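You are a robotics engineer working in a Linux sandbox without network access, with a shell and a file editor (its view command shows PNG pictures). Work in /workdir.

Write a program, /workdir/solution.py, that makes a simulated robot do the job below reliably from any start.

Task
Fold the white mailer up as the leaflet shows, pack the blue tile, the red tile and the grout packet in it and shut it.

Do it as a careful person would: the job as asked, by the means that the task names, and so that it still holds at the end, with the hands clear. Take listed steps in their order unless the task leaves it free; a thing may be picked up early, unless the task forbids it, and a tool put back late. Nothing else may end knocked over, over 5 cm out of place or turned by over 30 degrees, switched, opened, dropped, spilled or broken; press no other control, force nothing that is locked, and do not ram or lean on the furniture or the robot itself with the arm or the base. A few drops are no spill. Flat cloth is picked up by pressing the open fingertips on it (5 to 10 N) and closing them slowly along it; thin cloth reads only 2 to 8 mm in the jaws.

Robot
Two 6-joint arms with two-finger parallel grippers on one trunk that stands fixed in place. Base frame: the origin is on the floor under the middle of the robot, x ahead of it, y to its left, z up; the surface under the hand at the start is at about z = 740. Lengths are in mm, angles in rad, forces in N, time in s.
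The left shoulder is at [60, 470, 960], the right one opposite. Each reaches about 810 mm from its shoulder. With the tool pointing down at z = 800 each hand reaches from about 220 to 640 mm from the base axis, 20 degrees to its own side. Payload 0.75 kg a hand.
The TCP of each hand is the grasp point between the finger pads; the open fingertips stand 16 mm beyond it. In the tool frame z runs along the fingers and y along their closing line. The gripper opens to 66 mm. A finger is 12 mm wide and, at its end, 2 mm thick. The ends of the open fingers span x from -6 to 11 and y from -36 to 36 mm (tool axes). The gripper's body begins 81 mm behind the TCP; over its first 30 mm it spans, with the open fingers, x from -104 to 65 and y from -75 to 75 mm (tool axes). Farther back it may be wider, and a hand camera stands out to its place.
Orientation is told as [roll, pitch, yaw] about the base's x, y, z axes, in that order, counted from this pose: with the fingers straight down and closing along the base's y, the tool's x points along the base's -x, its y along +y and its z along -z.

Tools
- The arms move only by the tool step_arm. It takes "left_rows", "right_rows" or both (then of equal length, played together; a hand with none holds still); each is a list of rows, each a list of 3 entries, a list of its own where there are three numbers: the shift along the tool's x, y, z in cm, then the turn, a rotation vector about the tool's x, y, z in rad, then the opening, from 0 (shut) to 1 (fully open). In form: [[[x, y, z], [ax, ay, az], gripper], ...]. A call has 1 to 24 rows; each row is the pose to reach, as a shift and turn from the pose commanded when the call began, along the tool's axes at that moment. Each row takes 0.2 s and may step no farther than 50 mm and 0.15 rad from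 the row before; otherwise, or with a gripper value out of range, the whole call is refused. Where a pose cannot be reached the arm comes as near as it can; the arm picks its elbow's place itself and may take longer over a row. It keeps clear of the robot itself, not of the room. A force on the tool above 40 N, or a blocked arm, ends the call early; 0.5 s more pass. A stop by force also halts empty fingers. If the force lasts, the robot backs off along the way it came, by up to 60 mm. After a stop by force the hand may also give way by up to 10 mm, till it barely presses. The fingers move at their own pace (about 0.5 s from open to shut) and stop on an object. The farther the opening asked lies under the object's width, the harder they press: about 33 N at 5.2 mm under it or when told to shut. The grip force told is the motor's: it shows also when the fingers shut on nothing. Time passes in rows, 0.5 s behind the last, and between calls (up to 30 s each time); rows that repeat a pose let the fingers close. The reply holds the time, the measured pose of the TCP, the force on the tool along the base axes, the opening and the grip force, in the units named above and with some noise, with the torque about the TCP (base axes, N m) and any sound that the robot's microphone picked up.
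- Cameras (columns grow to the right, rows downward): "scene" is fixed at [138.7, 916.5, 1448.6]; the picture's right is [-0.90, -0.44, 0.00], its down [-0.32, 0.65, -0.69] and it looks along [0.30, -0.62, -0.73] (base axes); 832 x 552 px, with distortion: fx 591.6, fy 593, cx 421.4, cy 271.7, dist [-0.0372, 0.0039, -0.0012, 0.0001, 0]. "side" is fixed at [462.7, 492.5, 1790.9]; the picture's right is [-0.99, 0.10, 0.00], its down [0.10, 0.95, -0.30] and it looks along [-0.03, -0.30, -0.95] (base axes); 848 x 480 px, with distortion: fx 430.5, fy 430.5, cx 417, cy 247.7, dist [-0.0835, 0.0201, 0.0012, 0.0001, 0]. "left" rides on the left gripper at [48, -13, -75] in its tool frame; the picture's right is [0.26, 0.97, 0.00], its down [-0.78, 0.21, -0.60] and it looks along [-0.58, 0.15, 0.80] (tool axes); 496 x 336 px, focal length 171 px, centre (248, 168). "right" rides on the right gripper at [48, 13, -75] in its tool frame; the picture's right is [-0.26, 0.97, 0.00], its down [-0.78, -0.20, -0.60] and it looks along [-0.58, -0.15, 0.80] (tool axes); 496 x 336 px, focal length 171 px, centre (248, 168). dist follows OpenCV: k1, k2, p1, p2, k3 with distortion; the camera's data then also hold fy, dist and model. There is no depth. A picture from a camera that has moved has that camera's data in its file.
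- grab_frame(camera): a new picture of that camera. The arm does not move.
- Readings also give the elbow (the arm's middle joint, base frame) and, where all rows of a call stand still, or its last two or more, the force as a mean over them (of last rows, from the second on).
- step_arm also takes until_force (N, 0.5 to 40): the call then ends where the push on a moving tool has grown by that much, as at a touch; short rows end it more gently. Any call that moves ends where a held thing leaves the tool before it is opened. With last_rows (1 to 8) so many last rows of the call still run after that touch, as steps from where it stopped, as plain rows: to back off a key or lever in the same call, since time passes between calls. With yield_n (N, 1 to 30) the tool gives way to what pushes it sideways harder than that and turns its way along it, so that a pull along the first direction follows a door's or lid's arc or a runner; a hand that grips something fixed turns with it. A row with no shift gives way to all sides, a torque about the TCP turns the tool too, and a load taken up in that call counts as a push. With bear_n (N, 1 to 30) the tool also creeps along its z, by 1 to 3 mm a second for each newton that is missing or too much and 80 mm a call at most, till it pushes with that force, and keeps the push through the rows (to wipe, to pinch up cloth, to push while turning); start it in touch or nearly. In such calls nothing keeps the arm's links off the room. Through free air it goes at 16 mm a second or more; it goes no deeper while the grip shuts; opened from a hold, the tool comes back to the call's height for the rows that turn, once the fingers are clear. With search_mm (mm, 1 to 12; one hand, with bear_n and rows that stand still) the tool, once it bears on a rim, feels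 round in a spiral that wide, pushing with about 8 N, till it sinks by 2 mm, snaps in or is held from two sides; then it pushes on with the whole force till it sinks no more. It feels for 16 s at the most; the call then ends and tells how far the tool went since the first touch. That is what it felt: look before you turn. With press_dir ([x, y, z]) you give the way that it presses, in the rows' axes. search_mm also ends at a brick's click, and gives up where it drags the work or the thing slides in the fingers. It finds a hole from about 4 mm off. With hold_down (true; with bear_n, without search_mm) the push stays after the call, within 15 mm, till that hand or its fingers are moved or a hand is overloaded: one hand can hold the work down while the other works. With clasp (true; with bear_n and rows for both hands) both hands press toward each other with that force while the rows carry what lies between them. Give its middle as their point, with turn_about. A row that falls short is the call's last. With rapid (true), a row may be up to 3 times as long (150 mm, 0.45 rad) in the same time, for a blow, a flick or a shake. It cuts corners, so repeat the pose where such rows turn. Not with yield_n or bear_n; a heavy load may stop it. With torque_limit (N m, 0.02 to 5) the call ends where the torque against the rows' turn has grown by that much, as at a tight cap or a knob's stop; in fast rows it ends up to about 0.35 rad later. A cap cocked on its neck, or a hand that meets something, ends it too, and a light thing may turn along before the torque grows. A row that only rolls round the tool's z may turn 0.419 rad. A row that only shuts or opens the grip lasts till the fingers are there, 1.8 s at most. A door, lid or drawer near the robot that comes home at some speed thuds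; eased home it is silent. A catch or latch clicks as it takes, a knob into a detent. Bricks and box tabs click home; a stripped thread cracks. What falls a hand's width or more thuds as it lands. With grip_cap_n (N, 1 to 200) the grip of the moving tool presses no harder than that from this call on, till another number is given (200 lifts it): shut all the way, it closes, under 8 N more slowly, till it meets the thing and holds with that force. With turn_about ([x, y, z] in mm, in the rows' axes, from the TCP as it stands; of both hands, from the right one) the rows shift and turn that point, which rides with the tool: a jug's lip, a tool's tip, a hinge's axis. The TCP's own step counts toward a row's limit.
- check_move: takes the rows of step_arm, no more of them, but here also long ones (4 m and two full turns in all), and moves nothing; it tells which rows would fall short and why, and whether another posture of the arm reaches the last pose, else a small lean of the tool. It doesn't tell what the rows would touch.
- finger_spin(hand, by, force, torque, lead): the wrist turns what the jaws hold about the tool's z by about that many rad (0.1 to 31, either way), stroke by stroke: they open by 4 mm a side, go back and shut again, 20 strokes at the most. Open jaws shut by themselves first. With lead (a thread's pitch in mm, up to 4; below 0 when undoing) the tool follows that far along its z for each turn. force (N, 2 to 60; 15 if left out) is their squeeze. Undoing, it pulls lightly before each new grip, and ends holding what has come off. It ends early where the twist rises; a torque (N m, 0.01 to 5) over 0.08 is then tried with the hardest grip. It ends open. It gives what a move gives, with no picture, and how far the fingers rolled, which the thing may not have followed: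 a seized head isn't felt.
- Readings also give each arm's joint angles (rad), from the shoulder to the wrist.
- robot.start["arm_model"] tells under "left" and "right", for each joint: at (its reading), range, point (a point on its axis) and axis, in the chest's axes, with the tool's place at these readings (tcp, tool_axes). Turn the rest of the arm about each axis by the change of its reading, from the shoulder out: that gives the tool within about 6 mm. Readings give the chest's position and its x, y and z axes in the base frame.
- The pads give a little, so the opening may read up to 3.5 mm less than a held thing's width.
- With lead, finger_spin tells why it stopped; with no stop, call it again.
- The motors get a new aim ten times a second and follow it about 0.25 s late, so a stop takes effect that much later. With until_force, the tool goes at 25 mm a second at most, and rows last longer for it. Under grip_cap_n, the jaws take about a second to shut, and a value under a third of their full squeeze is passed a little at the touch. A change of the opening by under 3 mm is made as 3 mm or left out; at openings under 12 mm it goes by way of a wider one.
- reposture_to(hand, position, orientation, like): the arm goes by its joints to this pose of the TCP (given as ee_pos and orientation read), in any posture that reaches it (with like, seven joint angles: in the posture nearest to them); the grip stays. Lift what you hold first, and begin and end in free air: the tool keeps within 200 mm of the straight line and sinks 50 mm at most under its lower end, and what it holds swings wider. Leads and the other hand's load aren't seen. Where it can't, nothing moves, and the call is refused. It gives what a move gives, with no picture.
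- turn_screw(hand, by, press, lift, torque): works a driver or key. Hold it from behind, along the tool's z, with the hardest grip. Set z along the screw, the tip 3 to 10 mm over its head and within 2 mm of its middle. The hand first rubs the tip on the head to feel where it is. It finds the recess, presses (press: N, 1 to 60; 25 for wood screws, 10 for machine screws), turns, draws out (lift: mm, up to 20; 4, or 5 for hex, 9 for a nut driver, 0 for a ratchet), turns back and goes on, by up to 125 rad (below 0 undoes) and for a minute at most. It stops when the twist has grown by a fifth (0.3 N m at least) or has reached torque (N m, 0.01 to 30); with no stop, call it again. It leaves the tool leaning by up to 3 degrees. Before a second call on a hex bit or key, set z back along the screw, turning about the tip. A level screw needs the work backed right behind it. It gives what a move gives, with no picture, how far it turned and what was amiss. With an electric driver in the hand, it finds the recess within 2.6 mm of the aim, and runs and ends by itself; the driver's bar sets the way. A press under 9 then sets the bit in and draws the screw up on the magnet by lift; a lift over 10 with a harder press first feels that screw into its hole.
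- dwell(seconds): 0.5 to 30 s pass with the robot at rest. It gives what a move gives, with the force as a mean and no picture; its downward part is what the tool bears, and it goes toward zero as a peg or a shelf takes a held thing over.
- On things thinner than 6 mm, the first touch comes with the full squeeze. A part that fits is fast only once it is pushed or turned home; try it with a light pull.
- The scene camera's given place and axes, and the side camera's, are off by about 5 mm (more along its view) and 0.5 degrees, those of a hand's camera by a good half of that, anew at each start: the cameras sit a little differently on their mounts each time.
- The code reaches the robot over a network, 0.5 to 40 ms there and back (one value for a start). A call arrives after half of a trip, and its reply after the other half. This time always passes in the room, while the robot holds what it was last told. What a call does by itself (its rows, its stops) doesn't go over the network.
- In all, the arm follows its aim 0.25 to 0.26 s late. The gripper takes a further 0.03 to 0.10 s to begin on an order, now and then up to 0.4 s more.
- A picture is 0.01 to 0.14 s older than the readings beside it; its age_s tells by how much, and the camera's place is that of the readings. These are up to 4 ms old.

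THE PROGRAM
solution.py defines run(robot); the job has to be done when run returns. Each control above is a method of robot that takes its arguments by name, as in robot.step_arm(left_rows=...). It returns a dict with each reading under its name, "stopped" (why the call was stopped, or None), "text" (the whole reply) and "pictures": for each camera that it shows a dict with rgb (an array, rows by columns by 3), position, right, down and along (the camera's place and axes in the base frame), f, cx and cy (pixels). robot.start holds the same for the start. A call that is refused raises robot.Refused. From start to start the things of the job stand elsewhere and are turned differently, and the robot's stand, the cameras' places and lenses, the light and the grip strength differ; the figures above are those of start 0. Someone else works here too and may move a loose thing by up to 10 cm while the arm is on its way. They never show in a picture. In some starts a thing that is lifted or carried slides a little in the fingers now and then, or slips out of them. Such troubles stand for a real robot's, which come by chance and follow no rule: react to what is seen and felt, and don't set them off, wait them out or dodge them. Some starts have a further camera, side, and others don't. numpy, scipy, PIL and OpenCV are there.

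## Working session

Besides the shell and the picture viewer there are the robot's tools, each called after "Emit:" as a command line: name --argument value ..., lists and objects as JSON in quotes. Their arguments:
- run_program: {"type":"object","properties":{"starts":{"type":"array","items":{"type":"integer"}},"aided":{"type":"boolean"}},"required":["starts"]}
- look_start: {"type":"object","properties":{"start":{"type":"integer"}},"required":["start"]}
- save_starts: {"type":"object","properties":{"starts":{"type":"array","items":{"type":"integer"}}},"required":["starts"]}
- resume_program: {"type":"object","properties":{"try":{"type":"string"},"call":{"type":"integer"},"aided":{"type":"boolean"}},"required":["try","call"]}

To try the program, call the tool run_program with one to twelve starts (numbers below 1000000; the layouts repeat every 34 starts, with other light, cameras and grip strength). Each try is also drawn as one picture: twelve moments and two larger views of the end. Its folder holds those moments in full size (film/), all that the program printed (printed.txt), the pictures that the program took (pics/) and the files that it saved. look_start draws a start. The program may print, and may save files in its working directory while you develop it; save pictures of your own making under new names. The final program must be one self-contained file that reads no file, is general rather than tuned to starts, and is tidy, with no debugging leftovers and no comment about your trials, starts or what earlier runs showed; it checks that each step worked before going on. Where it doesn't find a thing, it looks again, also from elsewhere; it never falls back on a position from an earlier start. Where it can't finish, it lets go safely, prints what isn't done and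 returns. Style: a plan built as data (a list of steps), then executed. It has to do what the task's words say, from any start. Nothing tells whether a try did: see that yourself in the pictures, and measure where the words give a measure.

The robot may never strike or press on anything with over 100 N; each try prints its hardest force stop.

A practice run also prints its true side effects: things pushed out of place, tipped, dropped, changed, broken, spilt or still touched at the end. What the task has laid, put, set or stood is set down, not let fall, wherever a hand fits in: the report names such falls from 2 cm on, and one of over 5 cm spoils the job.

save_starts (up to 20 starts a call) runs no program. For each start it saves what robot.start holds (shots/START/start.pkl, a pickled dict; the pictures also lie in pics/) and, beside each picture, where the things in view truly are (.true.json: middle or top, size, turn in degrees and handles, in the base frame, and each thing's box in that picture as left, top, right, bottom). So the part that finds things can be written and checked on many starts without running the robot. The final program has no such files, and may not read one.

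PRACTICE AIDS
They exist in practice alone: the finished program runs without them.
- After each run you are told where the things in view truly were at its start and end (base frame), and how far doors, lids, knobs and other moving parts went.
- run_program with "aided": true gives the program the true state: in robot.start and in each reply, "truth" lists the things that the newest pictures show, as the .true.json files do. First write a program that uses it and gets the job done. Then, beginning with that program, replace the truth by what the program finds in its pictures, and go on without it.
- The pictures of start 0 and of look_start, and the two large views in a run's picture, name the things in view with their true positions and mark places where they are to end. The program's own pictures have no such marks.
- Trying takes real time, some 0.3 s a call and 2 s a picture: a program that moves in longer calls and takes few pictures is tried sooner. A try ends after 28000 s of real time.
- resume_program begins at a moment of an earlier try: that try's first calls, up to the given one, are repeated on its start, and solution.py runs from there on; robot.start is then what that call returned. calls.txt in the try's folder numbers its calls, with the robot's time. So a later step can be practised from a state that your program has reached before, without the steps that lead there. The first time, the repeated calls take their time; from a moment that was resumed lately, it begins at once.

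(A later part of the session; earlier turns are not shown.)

```bash
cd /workdir/dev; cat parts/d_walls.py
```

```text
# ---------------------------------------------------------- ears and walls

EAR_LENGTH = 57.2
UPRIGHT = {"front": 90, "back": 90}
EAR_SPOTS = np.array([88, 78, 100, 72])
RIGHT_EARS = ["right front ear", "right back ear"]


def sprung_back(angle):
    """Where a crease comes to rest after it has been bent so far."""
    return 0.55 * (angle - 8)


def slope_of(job, name):
    return np.arccos(np.clip(job.local(name)[2, 2], -1, 1)) / DEG


def pin_blank(job):
    """Pins the blank's right end to the table with the right hand."""
    rig, corner = job.rig, [7.8, 0, 16]

    def tool(way, height):
        tilt, u, bearing = way
        return job.at([u, 0, height], slant(tilt, compass(180 + bearing)), compass(270 + bearing), corner)

    if job.ways.get("right") == "pin":
        return
    ways = [(tilt, u, bearing) for tilt, u in ((50, 205), (42, 215), (33, 222)) for bearing in (0, -12)]
    way = job.approach("right", ways, lambda way: [(tool(way, 40), {}), (tool(way, 0), {})], OPEN, NAMES, enough=8)
    rig.move("right", tool(way, 1), speed=8)
    for push in (8, 18):
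        rig.move("right", tool(way, 1), push=-push * W)
    note(job, "pinned", "right", point=corner)
    if place(rig.tool("right"), corner)[2] > TABLE + 5:
        raise Failure("the right hand does not get down to the blank")
    job.ways["right"] = "pin"


def tip_flap(job, name, radius, spots, most):
    """Stands one fingertip on a flat flap's crease, nips its edge with the other and tips it up."""
    rig, hinge = job.rig, PANELS[name][1][0]
    s, span = np.sign(hinge), min(radius, 61)
    last, least = (most, 5) if radius > span else (0.6 * most, 10)

    def tool(way, angle, height=0.0, roll=0.0):
        v, spin = way
        lift = turn(-s * angle * DEG * V)
        return job.at([hinge - s, v, height] + lift @ [s * radius, 0, 0], slant(angle + level + roll, s * U),
                      spin * s * U, pad(span, spin))

    def feel(roll, finger):
        rig.move("left", tool(way, 0, -1.5 + max(roll, 0), roll), push=-4 * W, rest=1)
        return place(rig.tool("left"), pad(OPEN, finger * way[1]))[2]

    pinned = job.ways.get("right") == "pin"
    inward = -3 * s * job.belief.base()[:3, 0] if pinned else -9 * W
    for push in (5, 6, 7, 5, 8, 6):
        if slope_of(job, name) > least:
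            return
        level = -1.3
        way = job.approach("left", product(job.in_turn(name, spots), (1, -1)), lambda way: [
            (tool(way, *key), {}) for key in ((0, 45), (0, 0), (most, 0))], OPEN, job.lying(), enough=8)
        rig.move("left", [tool(way, 0, 10, -2), tool(way, 0, 0, -2)], speed=6)
        table, card = feel(-2, 1), feel(2, -1)
        level = -np.clip(card - table - 0.1, 0.3, 2.7) / OPEN / DEG
        rig.move("left", tool(way, 0, -1.2), push=-4 * W)
        for force in (-4 * W, inward - push * W):
            rig.move("left", tool(way, 0, -1.2), span - 3, push=force)
        note(job, f"felt {table:.2f} {card:.2f} nipped %.2f %.2f" % tuple(place(rig.tool("left"), pad(rig.arms["left"].width, finger * way[1]))[2] for finger in (1, -1)))
        with suppress(Slip):
            rig.move("left", [tool(way, a, -1.2) for a in np.r_[steps(0, most, 5), steps(most, last, 5)[1:]]],
                     span - 9, push=inward - push * W, grip_cap_n=8, carrying=True)
        note(job, "tipped", cam="left")
        rig.move("left", raised(rig.aimed("left"), 45), OPEN, 15, rest=1, grip_cap_n=200)
        job.expect({name: sprung_back(most)})
        job.belief.expect_at(*where_mailer(job), 2 if pinned else 12)
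        job.look("left", *rig.fixed[:0 if pinned else 1], measure=[name])
    if slope_of(job, name) <= least:
        raise Failure(f"the {name} did not come up")


def swing_flap(job, name, length, spots, most, gap):
    """Puts one finger behind a flap's raised edge and swings it over; gives the hand's pose for any angle."""
    hinge, axis = (np.r_[v, 0] for v in PANELS[name][1:3])
    out, first = unit(hinge), job.angle(name)

    def tool(way, angle, clear=0.0, height=0.0):
        tilt, spot, spin, lean = way
        lie = turn(max(angle, 84 - tilt) * DEG * axis) @ out
        bite = np.interp(angle, [60, 90], [min(length * np.sin(first * DEG) - 1.7, 12), 12])
        edge = place(job.local(name, {name: angle}), hinge + length * out + spot * abs(axis) - CARD / 2 * W)
        return job.at(edge + (clear - np.interp(angle, [25, 70], [3, 0])) * out + height * W - bite * lie,
                      turn(lean * DEG * np.interp(angle, [30, 60], [0, 1]) * abs(out)) @ slant(tilt, -out),
                      spin * out, pad(gap, spin))

    way = job.approach("left", product((12, 5, -2), spots, (1, -1), (0, 20)), lambda way: [
        (tool(way, first, 9, 40), {})] + [(tool(way, angle), {name: angle}) for angle in steps(first, most, 30)],
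        gap, job.lying(name), enough=8)
    first = job.angle(name)
    job.rig.move("left", [tool(way, first, 9)] + [tool(way, a) for a in steps(first, max(first, 48), 6)], speed=8)
    job.rig.move("left", [tool(way, a) for a in steps(max(first, 48), most, 8)])
    note(job, "most")
    return partial(tool, way)


def fold_ear(job, side, end):
    """Bends an ear far over, so that it stays standing."""
    ear, spots, rest = f"{side} {end} ear", ENDS[end] * EAR_SPOTS, sprung_back(142)
    for _ in range(3):
        tip_flap(job, ear, EAR_LENGTH, spots, 40)
        tool = swing_flap(job, ear, EAR_LENGTH, spots, 146, 40)
        job.rig.move("left", [tool(a) for a in steps(146, rest - 5, 8)] + [tool(rest - 5, 8), tool(rest - 5, 8, 35)],
                     speed=15, rest=1)
        job.expect({ear: rest})
        job.look("left", measure=[ear])
        if bent(job, ear, 64):
            return
    raise Failure(f"the {ear} does not stand")


def bent(job, crease, least):
    return job.angle(crease) >= least


def raise_wall(job, end, most):
    """Raises the front or back wall by its left ear; one that is raised only part way is let back down."""
    rig, e, ear = job.rig, ENDS[end], f"left {end} ear"

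    def tool(way, wall, flap, out=0):
        bias, spin, _ = way
        frame = job.local(ear, {end: wall, ear: flap})
        return job.at(place(frame, [-127, e * 108, 0]), frame[:3, :3] @ compass(-e * (most - 32 + bias)),
                      spin * frame[:3, 2], TIP + out * W)

    def keys(way):
        first, free = job.angle(end), job.angle(ear)
        if most < 85:
            return np.array([(first, free), (most, free + way[2]), (sprung_back(most), free)])
        return np.array([(first, free), (np.clip(first + 15, 60, 80), 90), (most, 95 + way[2])])

    def path(way):
        first, middle, last = keys(way)
        return [(tool(way, *first, 40), {})] + [(tool(way, *key), {end: key[0], ear: key[1]}) for key in np.r_[
            np.linspace(first, middle, 4), np.linspace(middle, last, 3)[1:]]]

    way = job.approach("left", product((0, -7, 7, -14, 14, -22, -30), (1, -1), (0, -6, 6, 12)), path, 24, [ear], enough=15)
    rig.move("left", tool(way, *keys(way)[0]), speed=10)
    rig.grip("left", 0)
    rig.move("left", [tool(way, *key) for key in between(keys(way), 5)])
    note(job, "most", cam="right")
    job.expect(dict(zip((end, ear), keys(way)[-1])))


def crease_wall(job, end, most):
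    raise_wall(job, end, most)
    job.rig.grip("left", 24)
    job.back_off("left", 40)
    job.look("left", "right", measure=[end])


def on_ears(job, way, canted=0.0, height=0.0, inward=0.0):
    """The pose and opening in which a hand's fingers lie across the right ears' top edges."""
    tilt, skew = way
    front, back = (place(job.local(f"right {end} ear", UPRIGHT), [117, e * 125.9, 0]) for end, e in ENDS.items())
    depths, s = np.array([14 + skew, 14]), np.sign(tilt)
    touches = np.c_[7.8 + 0.2 * depths, [0, 0], 16 - depths]
    span = np.sqrt(np.sum((back - front) ** 2 - (touches[1] - touches[0]) ** 2))
    opening = span - (1.2 + 0.27 * depths).sum()
    touches[:, 1] = (opening / 2 + 1.2 + 0.27 * depths) * [s, -s]
    inside = hand_pose(np.eye(4), touches[0], touches[1] - touches[0], W, np.zeros(3))
    cant = turn(canted * DEG * U)
    across = job.at(front + [-inward, 0, height], cant @ (back - front), cant @ slant(tilt, -U), np.zeros(3))
    return across @ inverse(inside), min(opening, OPEN)


def stand_front_wall(job):
    """The left hand swings the front wall up and holds it until a right finger bears on its ear."""
    rig = job.rig
    upright = inverse(job.belief.base()) @ swing_flap(job, "front", HEIGHT, (-35, -55), 94, OPEN)(94)
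    spin = -np.sign(upright[1, 1])
    for opening in (14, 0):
        rig.move("left", job.at(place(upright, pad(OPEN, spin)), slant(6, -V), -spin * V, pad(opening, spin)),
                 opening, 8, rest=1)
    job.back_off("right", 10, 15)
    job.expect({"front": 92, "left front ear": 88, "left outer": job.angle("left outer") - 6})
    job.look("left", "right", measure=["front"])
    if not bent(job, "front", 80):
        raise Failure("the front wall did not come up")
    tow(job)
    job.ways["right"] = way = job.roomiest("right", product((62, 55, 58, 68), (18, 12, 24)), lambda way: [
        (on_ears(job, way, 22, 30)[0], {}), (on_ears(job, way, 22)[0], UPRIGHT),
        (on_ears(job, way, 0, 0, 12)[0], UPRIGHT)], 62, RIGHT_EARS)
    job.go("right", *on_ears(job, way, 22, 30), 2, [on_ears(job, way)[0]])
    job.look("right")
    rig.move("right", [on_ears(job, way, 22)], speed=6)
    rig.move("right", [on_ears(job, way, 22)], push=-8 * W)
    note(job, "pressed", "right", "right")
    rig.grip("left", 24)
    job.back_off("left", 40)
    job.look("left", "right", measure=["front"])
    if not bent(job, "front", 80):
        raise Failure("the front wall does not stay up")


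def stand_back_wall(job):
    """The left hand raises the back wall, and the right hand's other finger comes down on its ear."""
    rig, way = job.rig, job.ways["right"]
    raise_wall(job, "back", 91)
    rig.move("right", [on_ears(job, way, a) for a in steps(22, 0, 3)], push=-8 * W)
    rig.move("right", [on_ears(job, way)], push=-16 * W)
    rig.move("right", [on_ears(job, way, inward=12)], speed=4, push=-16 * W)
    note(job, "in", "right", "right")
    rig.grip("left", 20)
    job.back_off("left", 40)
    job.expect({"left back ear": 88, "right front ear": 97, "right back ear": 105, "left outer": None} | UPRIGHT)
    job.look(measure=[*ENDS, "left outer"])
    if not (all(bent(job, end, 82) for end in ENDS) and bent(job, "left outer", 30)):
        raise Failure("the walls do not stay up")


def lay_lid_back(job):
    """Bends the lid away, so that it leaves room over the box."""
    first, most = job.angle("lid"), -85

    def tool(way, angle, clear=0):
        closing, tilt = way
        return job.at(place(job.local("lid", {"lid": angle}), [-30, 225, 2 + clear]),
                      slant(np.interp(angle, [-60, 0], [15, tilt]), V), compass(closing))

    if first < -30:
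        return
    way = job.approach("left", product((180, 0, 90, 270), (42, 55)), lambda way: [(tool(way, first, 15), {})] + [
        (tool(way, a), {"lid": a}) for a in steps(first, most, 30)], 0, ["lid"])
    job.rig.move("left", [tool(way, a) for a in np.r_[steps(first, most, 6), steps(most, 0.4 * most, 5)]])
    job.back_off("left", 40)
    job.expect({"lid": most / 2})
    job.look("left", *job.rig.fixed, measure=["lid"])
    if job.angle("lid") > -25:
        raise Failure("the lid does not stay back")
```

```bash
cd /workdir/dev; cat parts/e_tow.py parts/h_plan.py
```

```text
# -------------------------------------------------------- moving the mailer

EARS = [("left", "front"), ("left", "back"), ("right", "back"), ("right", "front")]


def on_ear(job, way, angle, opening=0.0, out=0.0):
    """The pose in which an ear's edge, at some angle, lies on the left hand's lower finger."""
    (side, end), yaw, spin = way
    ear, s = f"{side} {end} ear", SIDES[side]
    lie = job.local(ear, {ear: max(angle, 40)})[:3, :3]
    return job.at(place(job.local(ear, {ear: angle}), [s * (EAR_HINGE + EAR_LENGTH), ENDS[end] * 90, -CARD / 2]),
                  lie @ (compass(yaw) * [-s, 1, 1]), spin * lie[:, 2], pad(opening + CARD, -spin) + (out - 18) * W)


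def tow_by_ear(job):
    """Tips an ear up if it lies flat, gets a finger under it, grips it by its faces and tows the blank."""
    rig, gap, ears = job.rig, 32, {where: "%s %s ear" % where for where in EARS}

    def path(way):
        first, shift = max(job.angle(ears[way[0]]), 18), lying_at(*job.work_place) @ inverse(job.belief.base())
        return [(on_ear(job, way, *key), {}) for key in ((first, gap - 10, 50), (first, gap), (80,))] + [
            (shift @ on_ear(job, way, *key), {}) for key in ((80,), (44,), (44, 0, 40))]

    options = list(product(job.in_turn("tow", EARS), both_ways(0, 15, 30), (1, -1)))
    while True:
        where = job.roomiest("left", options, path, gap, NAMES, enough=10)[0]
        with suppress(NoRoom):
            tip_flap(job, ears[where], EAR_LENGTH, ENDS[where[1]] * EAR_SPOTS, 46)
            break
        options = [way for way in options if way[0] != where]
    way = job.approach("left", (way for way in options if way[0] == where), path, gap, NAMES, enough=10)
    first, tool = job.angle(ears[where]), partial(on_ear, job, way)
    rig.move("left", tool(first, gap - 10, 26), speed=8, rest=1)
    rig.settle("left")
    rig.move("left", [tool(first, gap - 10, 9), tool(first + 4, gap - 3)], speed=5)
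    note(job, "under", cam="left")
    rig.move("left", [(tool(*key), key[1]) for key in between([(first + 4, gap), (max(first, 38), 14)], 6)]
             + [(tool(max(first, 40)), 14)])
    rig.grip("left", 0)
    note(job, "grip", cam="left")
    rig.move("left", [tool(angle) for angle in steps(max(first, 40), 80, 7)], rest=1)
    job.expect({ears[where]: 80})
    job.look("left", *rig.fixed, measure=[ears[where]])
    if not bent(job, ears[where], 68):
        raise Failure(f"the {ears[where]} is not between the fingers")
    tow(job)
    hinge, axis = (job.belief.panels()[ears[where]][:3] @ [*v, 0, k] for v, k in zip(PANELS[ears[where]][1:3], (1, 0)))
    rig.move("left", [nudge([0, 0, 0, *(angle * DEG * axis)], hinge) @ rig.aimed("left") for angle in steps(0, -36, 6)])
    rig.grip("left", 20)
    job.back_off("left", 40)
    job.expect({ears[where]: 44})
    job.look("left", *rig.fixed)


def way_round(job, here, goal):
    """Places that lead the mailer to a goal, turning where there is room for that."""
    spots = sorted(product(range(320, 441, 30), range(240, 451, 35)), key=lambda xy: np.hypot(*(xy - here[:2])))
    ways = [[here, goal]] + [[here, (*spot, here[2]), (*spot, goal[2]), goal] for spot in spots]
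    enough = min(*clearance(job, [here, goal]), 13) - 3
    return max((between(way, [12, 12, 2.5 * DEG]) for way in ways), key=lambda way: min(*clearance(job, way), enough))


def tow(job):
    """Slides the mailer, which the left hand grips, to where both hands can work on it."""
    rig = job.rig
    for _ in range(3):
        if in_place(job):
            return
        here = where_mailer(job)
        hold = inverse(lying_at(*here)) @ raised(rig.tool("left"), 0.7)
        note(job, f"route {here * [1, 1, 1 / DEG]} to {job.work_place * np.array([1, 1, 1 / DEG])}")
        rig.move("left", [lying_at(*where) @ hold for where in way_round(job, here, job.work_place)], rest=1)
        note(job, "slid")
        job.belief.expect_at(*job.work_place, 10)
        job.look("left", *rig.fixed)


def slide_mailer(job):
    job.park("right")
    if "left" not in job.locked:
        return tow_by_ear(job)
    grip_left_wall(job)
    tow(job)
    job.rig.grip("left", 30)
    job.back_off("left", 70)
    return job.look("left", *job.rig.fixed)


def push_board(job, hand, goal):
    """Pushes the board along one of its axes, with both fingertips against its edge."""
    rig, board = job.rig, job.things["board"]
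    heading = unit(place(inverse(board), goal[:3, 3])).round()

    def tool(way, frame, clear=0.0, lift=0.0):
        tilt, spin = way
        edge = -heading * (np.abs(heading) @ SIZES["board"] / 2 + 4.5 + clear)
        return hand_pose(frame, edge + (4.5 + lift) * W, slant(tilt, heading), spin * np.cross(W, heading))

    def path(way):
        return [(tool(way, *key), {}) for key in ((board, 15, 45), (board, 15), (goal, 0), (goal, 15, 45))]

    job.park(OTHER[hand])
    way = job.roomiest(hand, product((20, 10, 30, 40), (1, -1)), path, OPEN, job.lying(*SIZES), enough=8)
    poses = [frame for frame, _ in path(way)]
    job.go(hand, poses[0], OPEN, 0, poses[1:])
    rig.move(hand, poses[1], speed=10, rest=1)
    rig.settle(hand)
    rig.move(hand, poses[2], speed=5, rest=2)
    note(job, "pushed", hand, hand)
    short = max(rig.miss(hand) @ board[:3, :3] @ heading, 0)
    job.things["board"] = goal @ pose(None, -short * heading)
    rig.move(hand, [tool(way, goal, short + 10), tool(way, goal, short + 10, 45)], speed=10)


def push_board_aside(job):
    before = np.array([job.things[name][:3, 3] - job.things["board"][:3, 3] for name in GOODS])
    push_board(job, "left", job.board_aside)
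    find_things(job, *GOODS)
    job.things["board"][:2, 3] = np.median([job.things[name][:3, 3] for name in GOODS] - before, 0)[:2]


def push_board_back(job):
    push_board(job, "right", job.board_home)


def board_aside(job):
    return "right" in job.locked or clearance(job, [job.work_place])[0] > 7


def board_back(job):
    return np.linalg.norm((job.things["board"] - job.board_home)[:2, 3]) < 35
# -------------------------------------------------------------------- plan


def let_go(job):
    """Sets down what the hands carry, opens them and draws them back."""
    rig = job.rig
    for hand, arm in rig.arms.items():
        if arm.load is not None and arm.width > 10:
            with suppress(Failure):
                rig.move(hand, raised(rig.tool(hand), TABLE - place(rig.tool(hand), TIP)[2]), speed=5, until_force=15)
        arm.load = None
        with suppress(Failure):
            rig.grip(hand, min(arm.width + 14, OPEN), grip_cap_n=200)
        for distance, lift in ((80, 12), (40, 30), (0, 60)):
            with suppress(Failure):
                job.back_off(hand, distance, lift)
                break
    job.ways.clear()


def clear_hands(job):
    for hand in ("right", "left", "right"):
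        with suppress(Failure):
            job.park(hand)


def take_stock(job):
    """Looks anew at every crease that is not locked, from one place after another if need be."""
    loose = [name for name in CREASES if not any(name in side_panels(side) for side in job.locked)
             and "rim" not in name and not (job.locked and name in ENDS)]
    for shift, *attitude in job.in_turn("stock", [((-70, 60, 260), 0, 0, -30), ((-40, 150, 240), 10, -90, -70)]):
        with suppress(Failure):
            job.go("left", hovering(np.r_[job.belief.mean[:2], 0] + shift, *attitude), OPEN, 2)
        with suppress(Failure):
            return job.look(measure=2 * loose)


def surveyed(job):
    return "board" in job.things


def calibrated(job, hand):
    return hand in job.calibrated


def within_reach(job):
    return in_place(job, 3.5 if locked(job, "right") else 2) or wings_inside(job)


def locked(job, side):
    return side in job.locked


# What a step is for, the test that tells that it is done, and its moves: each a function with its arguments.
Step = namedtuple("Step", "purpose test moves")

PLAN = [
    Step("find the mailer and the goods", (surveyed,), [(survey,)]),
    Step("push the board aside", (board_aside,), [(push_board_aside,)]),
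    Step("slide the mailer between the hands", (within_reach,), [(slide_mailer,)]),
    Step("sight the mailer with the right hand", (calibrated, "right"), [(calibrate, "right")]),
    *(Step(f"crease the {side} {end} ear", (bent, f"{side} {end} ear", 62), [(pin_blank,), (fold_ear, side, end)])
      for side, end in EARS),
    Step("crease the front wall", (bent, "front", 12), [(pin_blank,), (crease_wall, "front", 55)]),
    Step("crease the back wall", (bent, "back", 12), [(pin_blank,), (crease_wall, "back", 70)]),
    Step("crease the left side", (bent, "left outer", 42), [(pin_blank,), (crease_left_side,)]),
    Step("stand the walls up and roll in the left side", (locked, "left"),
         [(pin_blank,), (stand_front_wall,), (stand_back_wall,), (lay_lid_back,), (roll_left_side,), (leave_ears,)]),
    Step("raise the right side", (bent, "right outer", 30), [(take_right_side,), (raise_right_side,)]),
    Step("roll in the right side", (locked, "right"), [(swing_right_side,), (roll_right_side,)]),
    Step("set the box straight", (within_reach,), [(slide_mailer,)]),
    *(Step(f"pack the {name}", (packed, name), [(pack, name)]) for name in GOODS),
    Step("set the packed box straight", (within_reach,), [(slide_mailer,)]),
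    Step("fold the wings in", (wings_inside,), [(fold_left_wing,), (fold_right_wing,), (lower_wings,)]),
    Step("tuck the flap in", (tuck_inside,), [(fold_tuck,), (tuck_in,)]),
    Step("press the lid shut", (shut,), [(press_lid,)]),
    Step("push the board back", (board_back,), [(push_board_back,)]),
]
TRIES_PER_STEP = 4


def call(job, function, *arguments):
    return function(job, *arguments)


def work_through(job):
    """Does those steps of the plan that are not done yet; gives the step that fails, if one does."""
    for step in PLAN:
        try:
            if not call(job, *step.test):
                for move in step.moves:
                    call(job, *move)
                if not call(job, *step.test):
                    raise Failure("it did not come out as it should")
        except Failure as trouble:
            print(f"Could not {step.purpose}: {trouble}")
            return step
    return None


def run(robot):
    job, failures = Job(robot), Counter()
    while step := work_through(job):
        let_go(job)
        failures[step.purpose] += 1
        if failures[step.purpose] >= TRIES_PER_STEP:
            print("Not done:", "; ".join(later.purpose for later in PLAN[PLAN.index(step):]))
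            break
        if surveyed(job):
            take_stock(job)
    clear_hands(job)
```

```bash
cd /workdir/dev; grep -n "^class \|^def \|^    def " parts/a_core.py; sed -n '/^class Rig/,$p' parts/a_core.py
```

```text
20:def turn(vector):
24:def turn_of(rotation):
28:def about_y(angle):
32:def about_z(angle):
36:def pose(rotation=None, position=(0, 0, 0)):
44:def inverse(frame):
48:def place(frame, points):
52:def nudge(twist, centre):
58:def unit(vectors):
63:def wrapped(angles):
67:def dot(a, b):
71:def angle_between(a, b):
75:def box_distance(points, centres, halves):
81:def blend(a, b, share, point):
115:def hand_boxes(opening):
124:def finger_cuts(opening, side):
129:class Arm:
132:    def __init__(self, name, start):
144:    def read(self, reply):
152:    def links(self, q):
164:    def forward(self, q):
167:    def solve(self, tool, near):
179:    def jacobian(self, q, point=TIP):
183:    def droop(self, q):
194:    def shortfall(self, q, heading):
200:    def true_pose(self, q, errors):
204:    def error_jacobian(self, q):
212:    def joints_for(self, tool, errors, near):
216:    def follow(self, tool, errors, last):
236:def camera_pose(picture):
241:def project(picture, camera, points):
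254:def in_frame(picture, pixels, margin=3):
259:def lookup(image, pixels):
264:def hull_mask(picture, camera, solids, grow):
278:def edge_strength(grey, pixels, normals, kinds, reach):
289:def edge_candidates(grey, pixels, normals, kinds, reach):
301:def robust_step(jacobian, offsets, weights, information, pull, reach):
315:def seat_camera(mount, pictures, opening):
324:    def edges(camera):
328:    def refine(twist):
356:def cut_blank():
358:    def mirrored(outline, u, v=1):
361:    def whole(half):
392:def lineage(name):
399:def draw_blank():
409:def panel_at(points):
418:def mark_blank():
446:def unfold(base, angles):
456:def dot_blank():
466:def card_cloud(panels, without=()):
473:def cast(frames, eye, targets):
482:def visible_marks(view, camera, panels):
516:class View:
519:    def __init__(self, name, picture, q):
525:class Belief:
531:    def __init__(self, arms):
539:    def base(self, mean=None):
543:    def angles(self, mean=None):
546:    def panels(self, mean=None):
549:    def errors(self, hand):
552:    def reset(self, index, value, spread):
558:    def expect(self, crease, angle=None, spread=5.0):
561:    def expect_at(self, x, y, yaw, spread):
565:    def camera(self, view, mean=None, wobble=np.zeros(6)):
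575:    def fit(self, views, reaches=REACHES, learn=False, guess=None):
622:    def support(self, views, mean, reach):
633:    def search(self, views, indices, shifts, reach, reluctance=0.0):
640:    def observe(self, views, creases):
654:    def relocate(self, views, radius):
672:def block(name, count=2):
677:def overhead(view, height):
686:def paleness(view):
693:def match_blank(pale):
705:def tint(rgb, name):
714:def spot_thing(name, views):
721:def fit_thing(name, views, frame):
728:    def patches(frame):
736:    def cover(frame):
739:    def climb(frame):
752:class Failure(Exception):
756:class NoRoom(Failure):
760:class Slip(Failure):
764:class Rig:
767:    def __init__(self, robot):
776:    def order(self, control, **arguments):
786:    def tool(self, hand):
789:    def aimed(self, hand):
792:    def anchor(self, hand, command=None):
802:    def solids(self, hand):
814:    def cloud(self, hand):
821:    def gap(self, hand, q, opening, points):
845:    def view(self, name, load=True):
859:    def line(self, hand, targets, speed=30.0, point=TIP):
873:    def play(self, plans, push=None, carrying=False, **options):
904:    def send(self, commands, carrying, options):
926:    def move(self, hand, targets, opening=None, speed=30.0, point=TIP, rest=0, push=None, **options):
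932:    def posture(self, hand, path):
954:    def routes(self, hand, target, goal):
973:    def travel(self, hand, target, opening=None, points=np.zeros((0, 3)), rest=0, then=()):
991:    def grip(self, hand, opening, **options):
994:    def miss(self, hand, point=TIP):
997:    def settle(self, hand, tolerance=0.8, tries=3):
1009:def hand_pose(base, position, pointing, closing, point=TIP):
class Rig:
    """The robot, moved by where its fingertips truly are."""

    def __init__(self, robot):
        self.robot = robot
        self.arms = {name: Arm(name, robot.start) for name in ("left", "right")}
        self.fixed = [name for name in ("scene", "side") if name in robot.start["pictures"]]
        self.belief = Belief(self.arms)
        self.clicks = 0
        for hand in self.arms:
            self.anchor(hand)

    def order(self, control, **arguments):
        try:
            reply = control(**arguments)
        except self.robot.Refused as refusal:
            raise Failure(str(refusal)) from refusal
        for arm in self.arms.values():
            arm.read(reply)
        self.clicks += reply["text"].count("click")
        return reply

    def tool(self, hand):
        return self.arms[hand].true_pose(self.arms[hand].q, self.belief.errors(hand))

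    def aimed(self, hand):
        return self.arms[hand].true_pose(self.arms[hand].aim, self.belief.errors(hand))

    def anchor(self, hand, command=None):
        """Commands an absolute pose (else one just above the present), so that the command is known exactly."""
        arm = self.arms[hand]
        if command is None:
            command = pose(None, [0, 0, 6]) @ arm.forward(arm.q)
            arm.aim = arm.solve(command, arm.q)
        arm.command = command
        self.order(self.robot.reposture_to, hand=hand, position=command[:3, 3].tolist(), like=arm.reading,
                   orientation=Rotation.from_matrix(command[:3, :3] @ DOWN).as_euler("xyz").tolist())

    def solids(self, hand):
        """Convex solids that hold the hand and its arm."""
        arm, tool = self.arms[hand], self.tool(hand)
        parts = []
        for side in (1, -1):
            cuts = finger_cuts(arm.width, side)
            parts += [place(tool, np.r_[a, b]) for a, b in zip(cuts, cuts[1:])]
        body = [place(tool, CUBE * half + centre) for centre, half in BODY]
        joints = arm.links(arm.q)[1]
        joints[0, 2] = STAND_TOP
        return parts, body + [np.r_[CUBE * 38 + a, CUBE * 38 + b] for a, b in zip(joints[:3], joints[1:4])]

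    def cloud(self, hand):
        """Points spread over a hand and its arm."""
        fingers, body = self.solids(hand)
        shares = np.linspace(0, 1, 5)[:, None, None, None]
        return np.unique(np.concatenate(fingers + [(shares * c + (1 - shares) * c[:, None]).reshape(-1, 3)
                                                   for c in body]).round(), axis=0)

    def gap(self, hand, q, opening, points):
        """The least distance of an arm from some points, from the table and from the robot's stand."""
        if (q < LOWER).any() or (q > UPPER).any():
            return -np.inf
        arm = self.arms[hand]
        tool = arm.true_pose(q, self.belief.errors(hand))
        centres, halves = hand_boxes(opening)
        corners = centres[:, None] + CUBE * halves[:, None]
        corners = place(tool, np.concatenate([corners, corners * [1, -1, 1]], 1))
        elbow, wrist = arm.links(q)[1][2:4]
        hull = np.r_[corners.reshape(-1, 3), np.linspace(elbow, wrist, 9) - [30, 0, 30]]
        gaps = [corners[-len(BODY):, :, 2].min() + 8 - TABLE, corners[..., 2].min() + 20 - TABLE,
                np.maximum(hull[:, 0] - STAND_FRONT, hull[:, 2] - STAND_TOP - 10).min(),
                np.maximum(np.hypot(*(hull - arm.shoulder).T[:2]) - FOOT, hull[:, 2] - arm.shoulder[2] - 10).min()]
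        share = np.clip((points - elbow) @ (wrist - elbow) / FOREARM ** 2, 0, 1)[:, None]
        gaps.append(np.linalg.norm(points - elbow - share * (wrist - elbow), axis=1).min(initial=np.inf) - 40)
        if arm.load is not None:
            frame, size = arm.load
            gaps.append(box_distance(place(inverse(tool @ frame), points), [0, 0, size[2] / 2], np.divide(size, 2)))
        local = place(inverse(tool), points)
        local[:, 1] = np.abs(local[:, 1])
        local = local[(np.abs(local - [-25, 0, -100]) < [150, 140, 175]).all(1)]
        return min(*gaps, box_distance(local, centres, halves))

    def view(self, name, load=True):
        """A new picture, in which the robot and (unless told otherwise) what it carries are marked as hiding."""
        picture = self.robot.grab_frame(camera=name)["pictures"][name]
        view = View(name, picture, self.arms[name].q.copy() if name in self.arms else None)
        view.camera = self.belief.camera(view)[0]
        solids = [CUBE * [25, 100, 30] + [STAND_FRONT - 35, y, STAND_TOP - 40] for y in range(-300, 701, 200)]
        for hand, arm in self.arms.items():
            fingers, body = self.solids(hand)
            solids += fingers if hand == name else fingers + body
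            if load and arm.load is not None:
                solids.append(place(self.tool(hand) @ arm.load[0], (CUBE + [0, 0, 1]) / 2 * arm.load[1]))
        view.hidden = hull_mask(picture, view.camera, solids, 5)
        return view

    def line(self, hand, targets, speed=30.0, point=TIP):
        """Rows of joint angles and opening that lead straight through (pose, opening) targets."""
        arm, errors = self.arms[hand], self.belief.errors(hand)
        rows, start, q, opening = [], self.aimed(hand), arm.aim, arm.opening
        for target, wanted in targets:
            opening = opening if wanted is None else wanted
            count = max(np.linalg.norm(place(target, point) - place(start, point)) / speed,
                        angle_between(start, target) / min(0.13, speed / 60), 0.5)
            for share in np.linspace(0, 1, int(np.ceil(count)) + 1)[1:]:
                for q in arm.follow(blend(start, target, share, point), errors, q):
                    rows.append((q, opening))
            start = target
        return rows

    def play(self, plans, push=None, carrying=False, **options):
        """Runs rows of joint angles, commanding past them by what the joints will fall short."""
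        length = max(map(len, plans.values()))
        commands = {hand: [] for hand in plans}
        last = {hand: self.arms[hand].solve(self.arms[hand].command, self.arms[hand].aim) for hand in plans}
        for k in range(length):
            goals, pieces = {}, 1
            for hand, rows in plans.items():
                arm = self.arms[hand]
                q, arm.opening = rows[min(k, len(rows) - 1)]
                if (q < LOWER).any() or (q > UPPER).any():
                    raise Failure(f"the {hand} arm cannot reach that far")
                arm.heading = np.clip(arm.heading + (q - arm.aim) / 0.001, -1, 1)
                arm.trim *= np.exp(-np.abs(q - arm.aim) / 0.1)
                arm.aim = q
                goals[hand] = q + arm.shortfall(q, arm.heading) + arm.trim
                if push and hand in push:
                    goals[hand] = goals[hand] + 1e-3 * np.asarray(push[hand]) @ arm.jacobian(q)[:3] / STIFFNESS
                step = inverse(arm.forward(last[hand])) @ arm.forward(goals[hand])
                pieces = max(pieces, np.linalg.norm(step[:3, 3]) / 45, np.linalg.norm(turn_of(step[:3, :3])) / 0.14,
                             np.abs(goals[hand] - last[hand]).max() / 0.2)
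            for hand, goal in goals.items():
                arm = self.arms[hand]
                commands[hand] += [(arm.forward(q), arm.opening)
                                   for q in np.linspace(last[hand], goal, int(np.ceil(pieces)) + 1)[1:]]
            last = goals
        while any(commands.values()):
            self.send(commands, carrying, options)
        for arm in map(self.arms.get, plans):
            arm.aim = arm.solve(arm.forward(arm.aim), arm.q)

    def send(self, commands, carrying, options):
        """Makes one call of the commands that are left, and strikes off those that were done."""
        rows, done = {}, 24
        for hand, queue in commands.items():
            arm = self.arms[hand]
            steps = [(inverse(arm.command) @ command, opening) for command, opening in queue[:done]]
            rows[hand + "_rows"] = [[(step[:3, 3] / 10).tolist(), turn_of(step[:3, :3]).tolist(),
                                     float(np.clip(opening / OPEN, 0, 1))] for step, opening in steps]
        reply = self.order(self.robot.step_arm, **rows, **options)
        reason = reply["stopped"] or ("out of reach" if "out of reach" in reply["text"] else "")
        slipped = re.search(r"row (\d+).*left the tool", reason)
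        done = int(slipped[1]) if slipped else done
        for hand, queue in commands.items():
            self.arms[hand].command = queue[:done][-1][0]
            del queue[:done - bool(slipped)]
        if reason:
            harmless = slipped and not carrying and all(self.arms[hand].load is None for hand in commands)
            for hand in sorted(self.arms, key=commands.__contains__):
                self.anchor(hand, self.arms[hand].command if harmless or hand not in commands else None)
            if not harmless:
                raise (Slip if slipped else Failure)(reason)

    def move(self, hand, targets, opening=None, speed=30.0, point=TIP, rest=0, push=None, **options):
        if isinstance(targets, np.ndarray):
            targets = [targets]
        rows = self.line(hand, [t if isinstance(t, tuple) else (t, opening) for t in targets], speed, point)
        self.play({hand: rows + rows[-1:] * rest}, None if push is None else {hand: push}, **options)

    def posture(self, hand, path):
        """Joint angles at some poses and how easily the arm gets through them, with the wrist turned the better way."""
        arm, errors = self.arms[hand], self.belief.errors(hand)
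        spare = min(UPPER_ARM + FOREARM - np.linalg.norm(place(tool, [0, 0, -HAND]) - arm.shoulder - errors[:3])
                    for tool in path)
        first = arm.solve(path[0], arm.aim)
        ways = wrapped(np.array([first, first * [1, 1, 1, 1, -1, 1] + [0, 0, 0, np.pi, 0, np.pi]]))
        for q in sorted(ways, key=lambda q: abs(q[3]) > 2.1) if spare > 2 else ():
            rows, stops, off = [wrapped(arm.joints_for(path[0], errors, q))], [0], 0.0
            for a, b in zip(path, path[1:]):
                count = int(max(angle_between(a, b) / 0.1, np.linalg.norm(a[:3, 3] - b[:3, 3]) / 15)) + 1
                for share in np.linspace(0, 1, count + 1)[1:]:
                    tool = blend(a, b, share, TIP)
                    rows += arm.follow(tool, errors, rows[-1])
                    if abs(rows[-1][4]) < 2 * STRAIGHT:
                        off = max(off, angle_between(tool, arm.true_pose(rows[-1], errors)))
                stops.append(len(rows) - 1)
            rows = np.array(rows)
            if ((rows > LOWER + 0.06) & (rows < UPPER - 0.06)).all() and abs(rows[0, 4]) > STRAIGHT:
                return rows[stops], min(spare, max(24 - 3 * off / DEG - 4 * np.ptp(rows[:, 3]), 0.5 - off))
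        return None, -np.inf

    def routes(self, hand, target, goal):
        """Ways to a pose as rows of joint angles, from the most direct to the highest."""
        arm, errors = self.arms[hand], self.belief.errors(hand)

        def rise(frame, q, height, back, aside):
            rows, drift = [q], -back * frame[:2, 2] + [0, -aside * SIDES[hand]]
            for lift in np.arange(20, height - place(frame, TIP)[2] + 20, 20):
                higher = pose(None, [*(min(lift, 100) * drift), lift]) @ frame
                wrist = place(higher, [0, 0, -HAND]) - arm.shoulder
                spare = np.sqrt(max((UPPER_ARM + FOREARM - 15) ** 2 - wrist[2] ** 2, 0)) - np.hypot(*wrist[:2])
                higher[:2, 3] += unit(wrist[:2]) * min(spare, 0)
                rows += arm.follow(higher, errors, rows[-1])
            return rows

        for height, drift in product(TABLE + np.array([0, 80, 130, 180, 230, 290, 350]), ((0, 0), (1.5, 0), (0, 1))):
            up, down = rise(self.aimed(hand), arm.aim, height, *drift), rise(target, goal, height, *drift)[::-1]
            count = int(np.abs((down[0] - up[-1]) * [1.6, 1.6, 1.3, 1, 1, 1]).max() / 0.1) + 1
            yield up[1:] + list(np.linspace(up[-1], down[0], count + 1)[1:]) + down[1:]

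    def travel(self, hand, target, opening=None, points=np.zeros((0, 3)), rest=0, then=()):
        """Takes a hand to a pose, clear of some points and of the other arm, and ready for further poses."""
        arm = self.arms[hand]
        opening = arm.opening if opening is None else opening
        points = np.r_[points, self.cloud(OTHER[hand])]
        posture = self.posture(hand, [target, *then])[0]
        if posture is None:
            raise NoRoom(f"the {hand} arm cannot reach that far")
        ends = [(q, self.gap(hand, q, opening, points)) for q in (arm.aim, posture[0])]
        if ends[1][1] < 0:
            raise NoRoom(f"the {hand} hand has no room there")
        for width, leeway, rows in ((*margins, rows) for margins in ((18, 2), (10, 4), (3, 6))
                                    for rows in self.routes(hand, target, posture[0])):
            if all(self.gap(hand, q, opening, points) >= min([width] + [gap - leeway + 20 * np.abs(q - end).max()
                                                                        for end, gap in ends]) for q in rows):
                return self.play({hand: [(q, opening) for q in rows + rows[-1:] * rest]})
        raise NoRoom(f"the {hand} hand finds no clear way")

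    def grip(self, hand, opening, **options):
        self.play({hand: [(self.arms[hand].aim, opening)]}, **options)

    def miss(self, hand, point=TIP):
        return place(self.aimed(hand), point) - place(self.tool(hand), point)

    def settle(self, hand, tolerance=0.8, tries=3):
        """Trims the command, in free air, until the fingertips are where they were aimed."""
        arm = self.arms[hand]
        for _ in range(tries):
            if np.linalg.norm(self.miss(hand)) < tolerance:
                return
            error = arm.aim - arm.q
            arm.heading = np.where(np.abs(error) > 0.0015, np.sign(error), arm.heading)
            arm.trim += 0.8 * error
            self.grip(hand, arm.opening)


def hand_pose(base, position, pointing, closing, point=TIP):
    """The tool's pose from where a point of it lies, where it points and its y axis, all in a frame."""
    z = unit(pointing)
    y = unit(closing - z * np.dot(closing, z))
    rotation = np.c_[np.cross(y, z), y, z]
    return base @ pose(rotation, position - rotation @ point)
```

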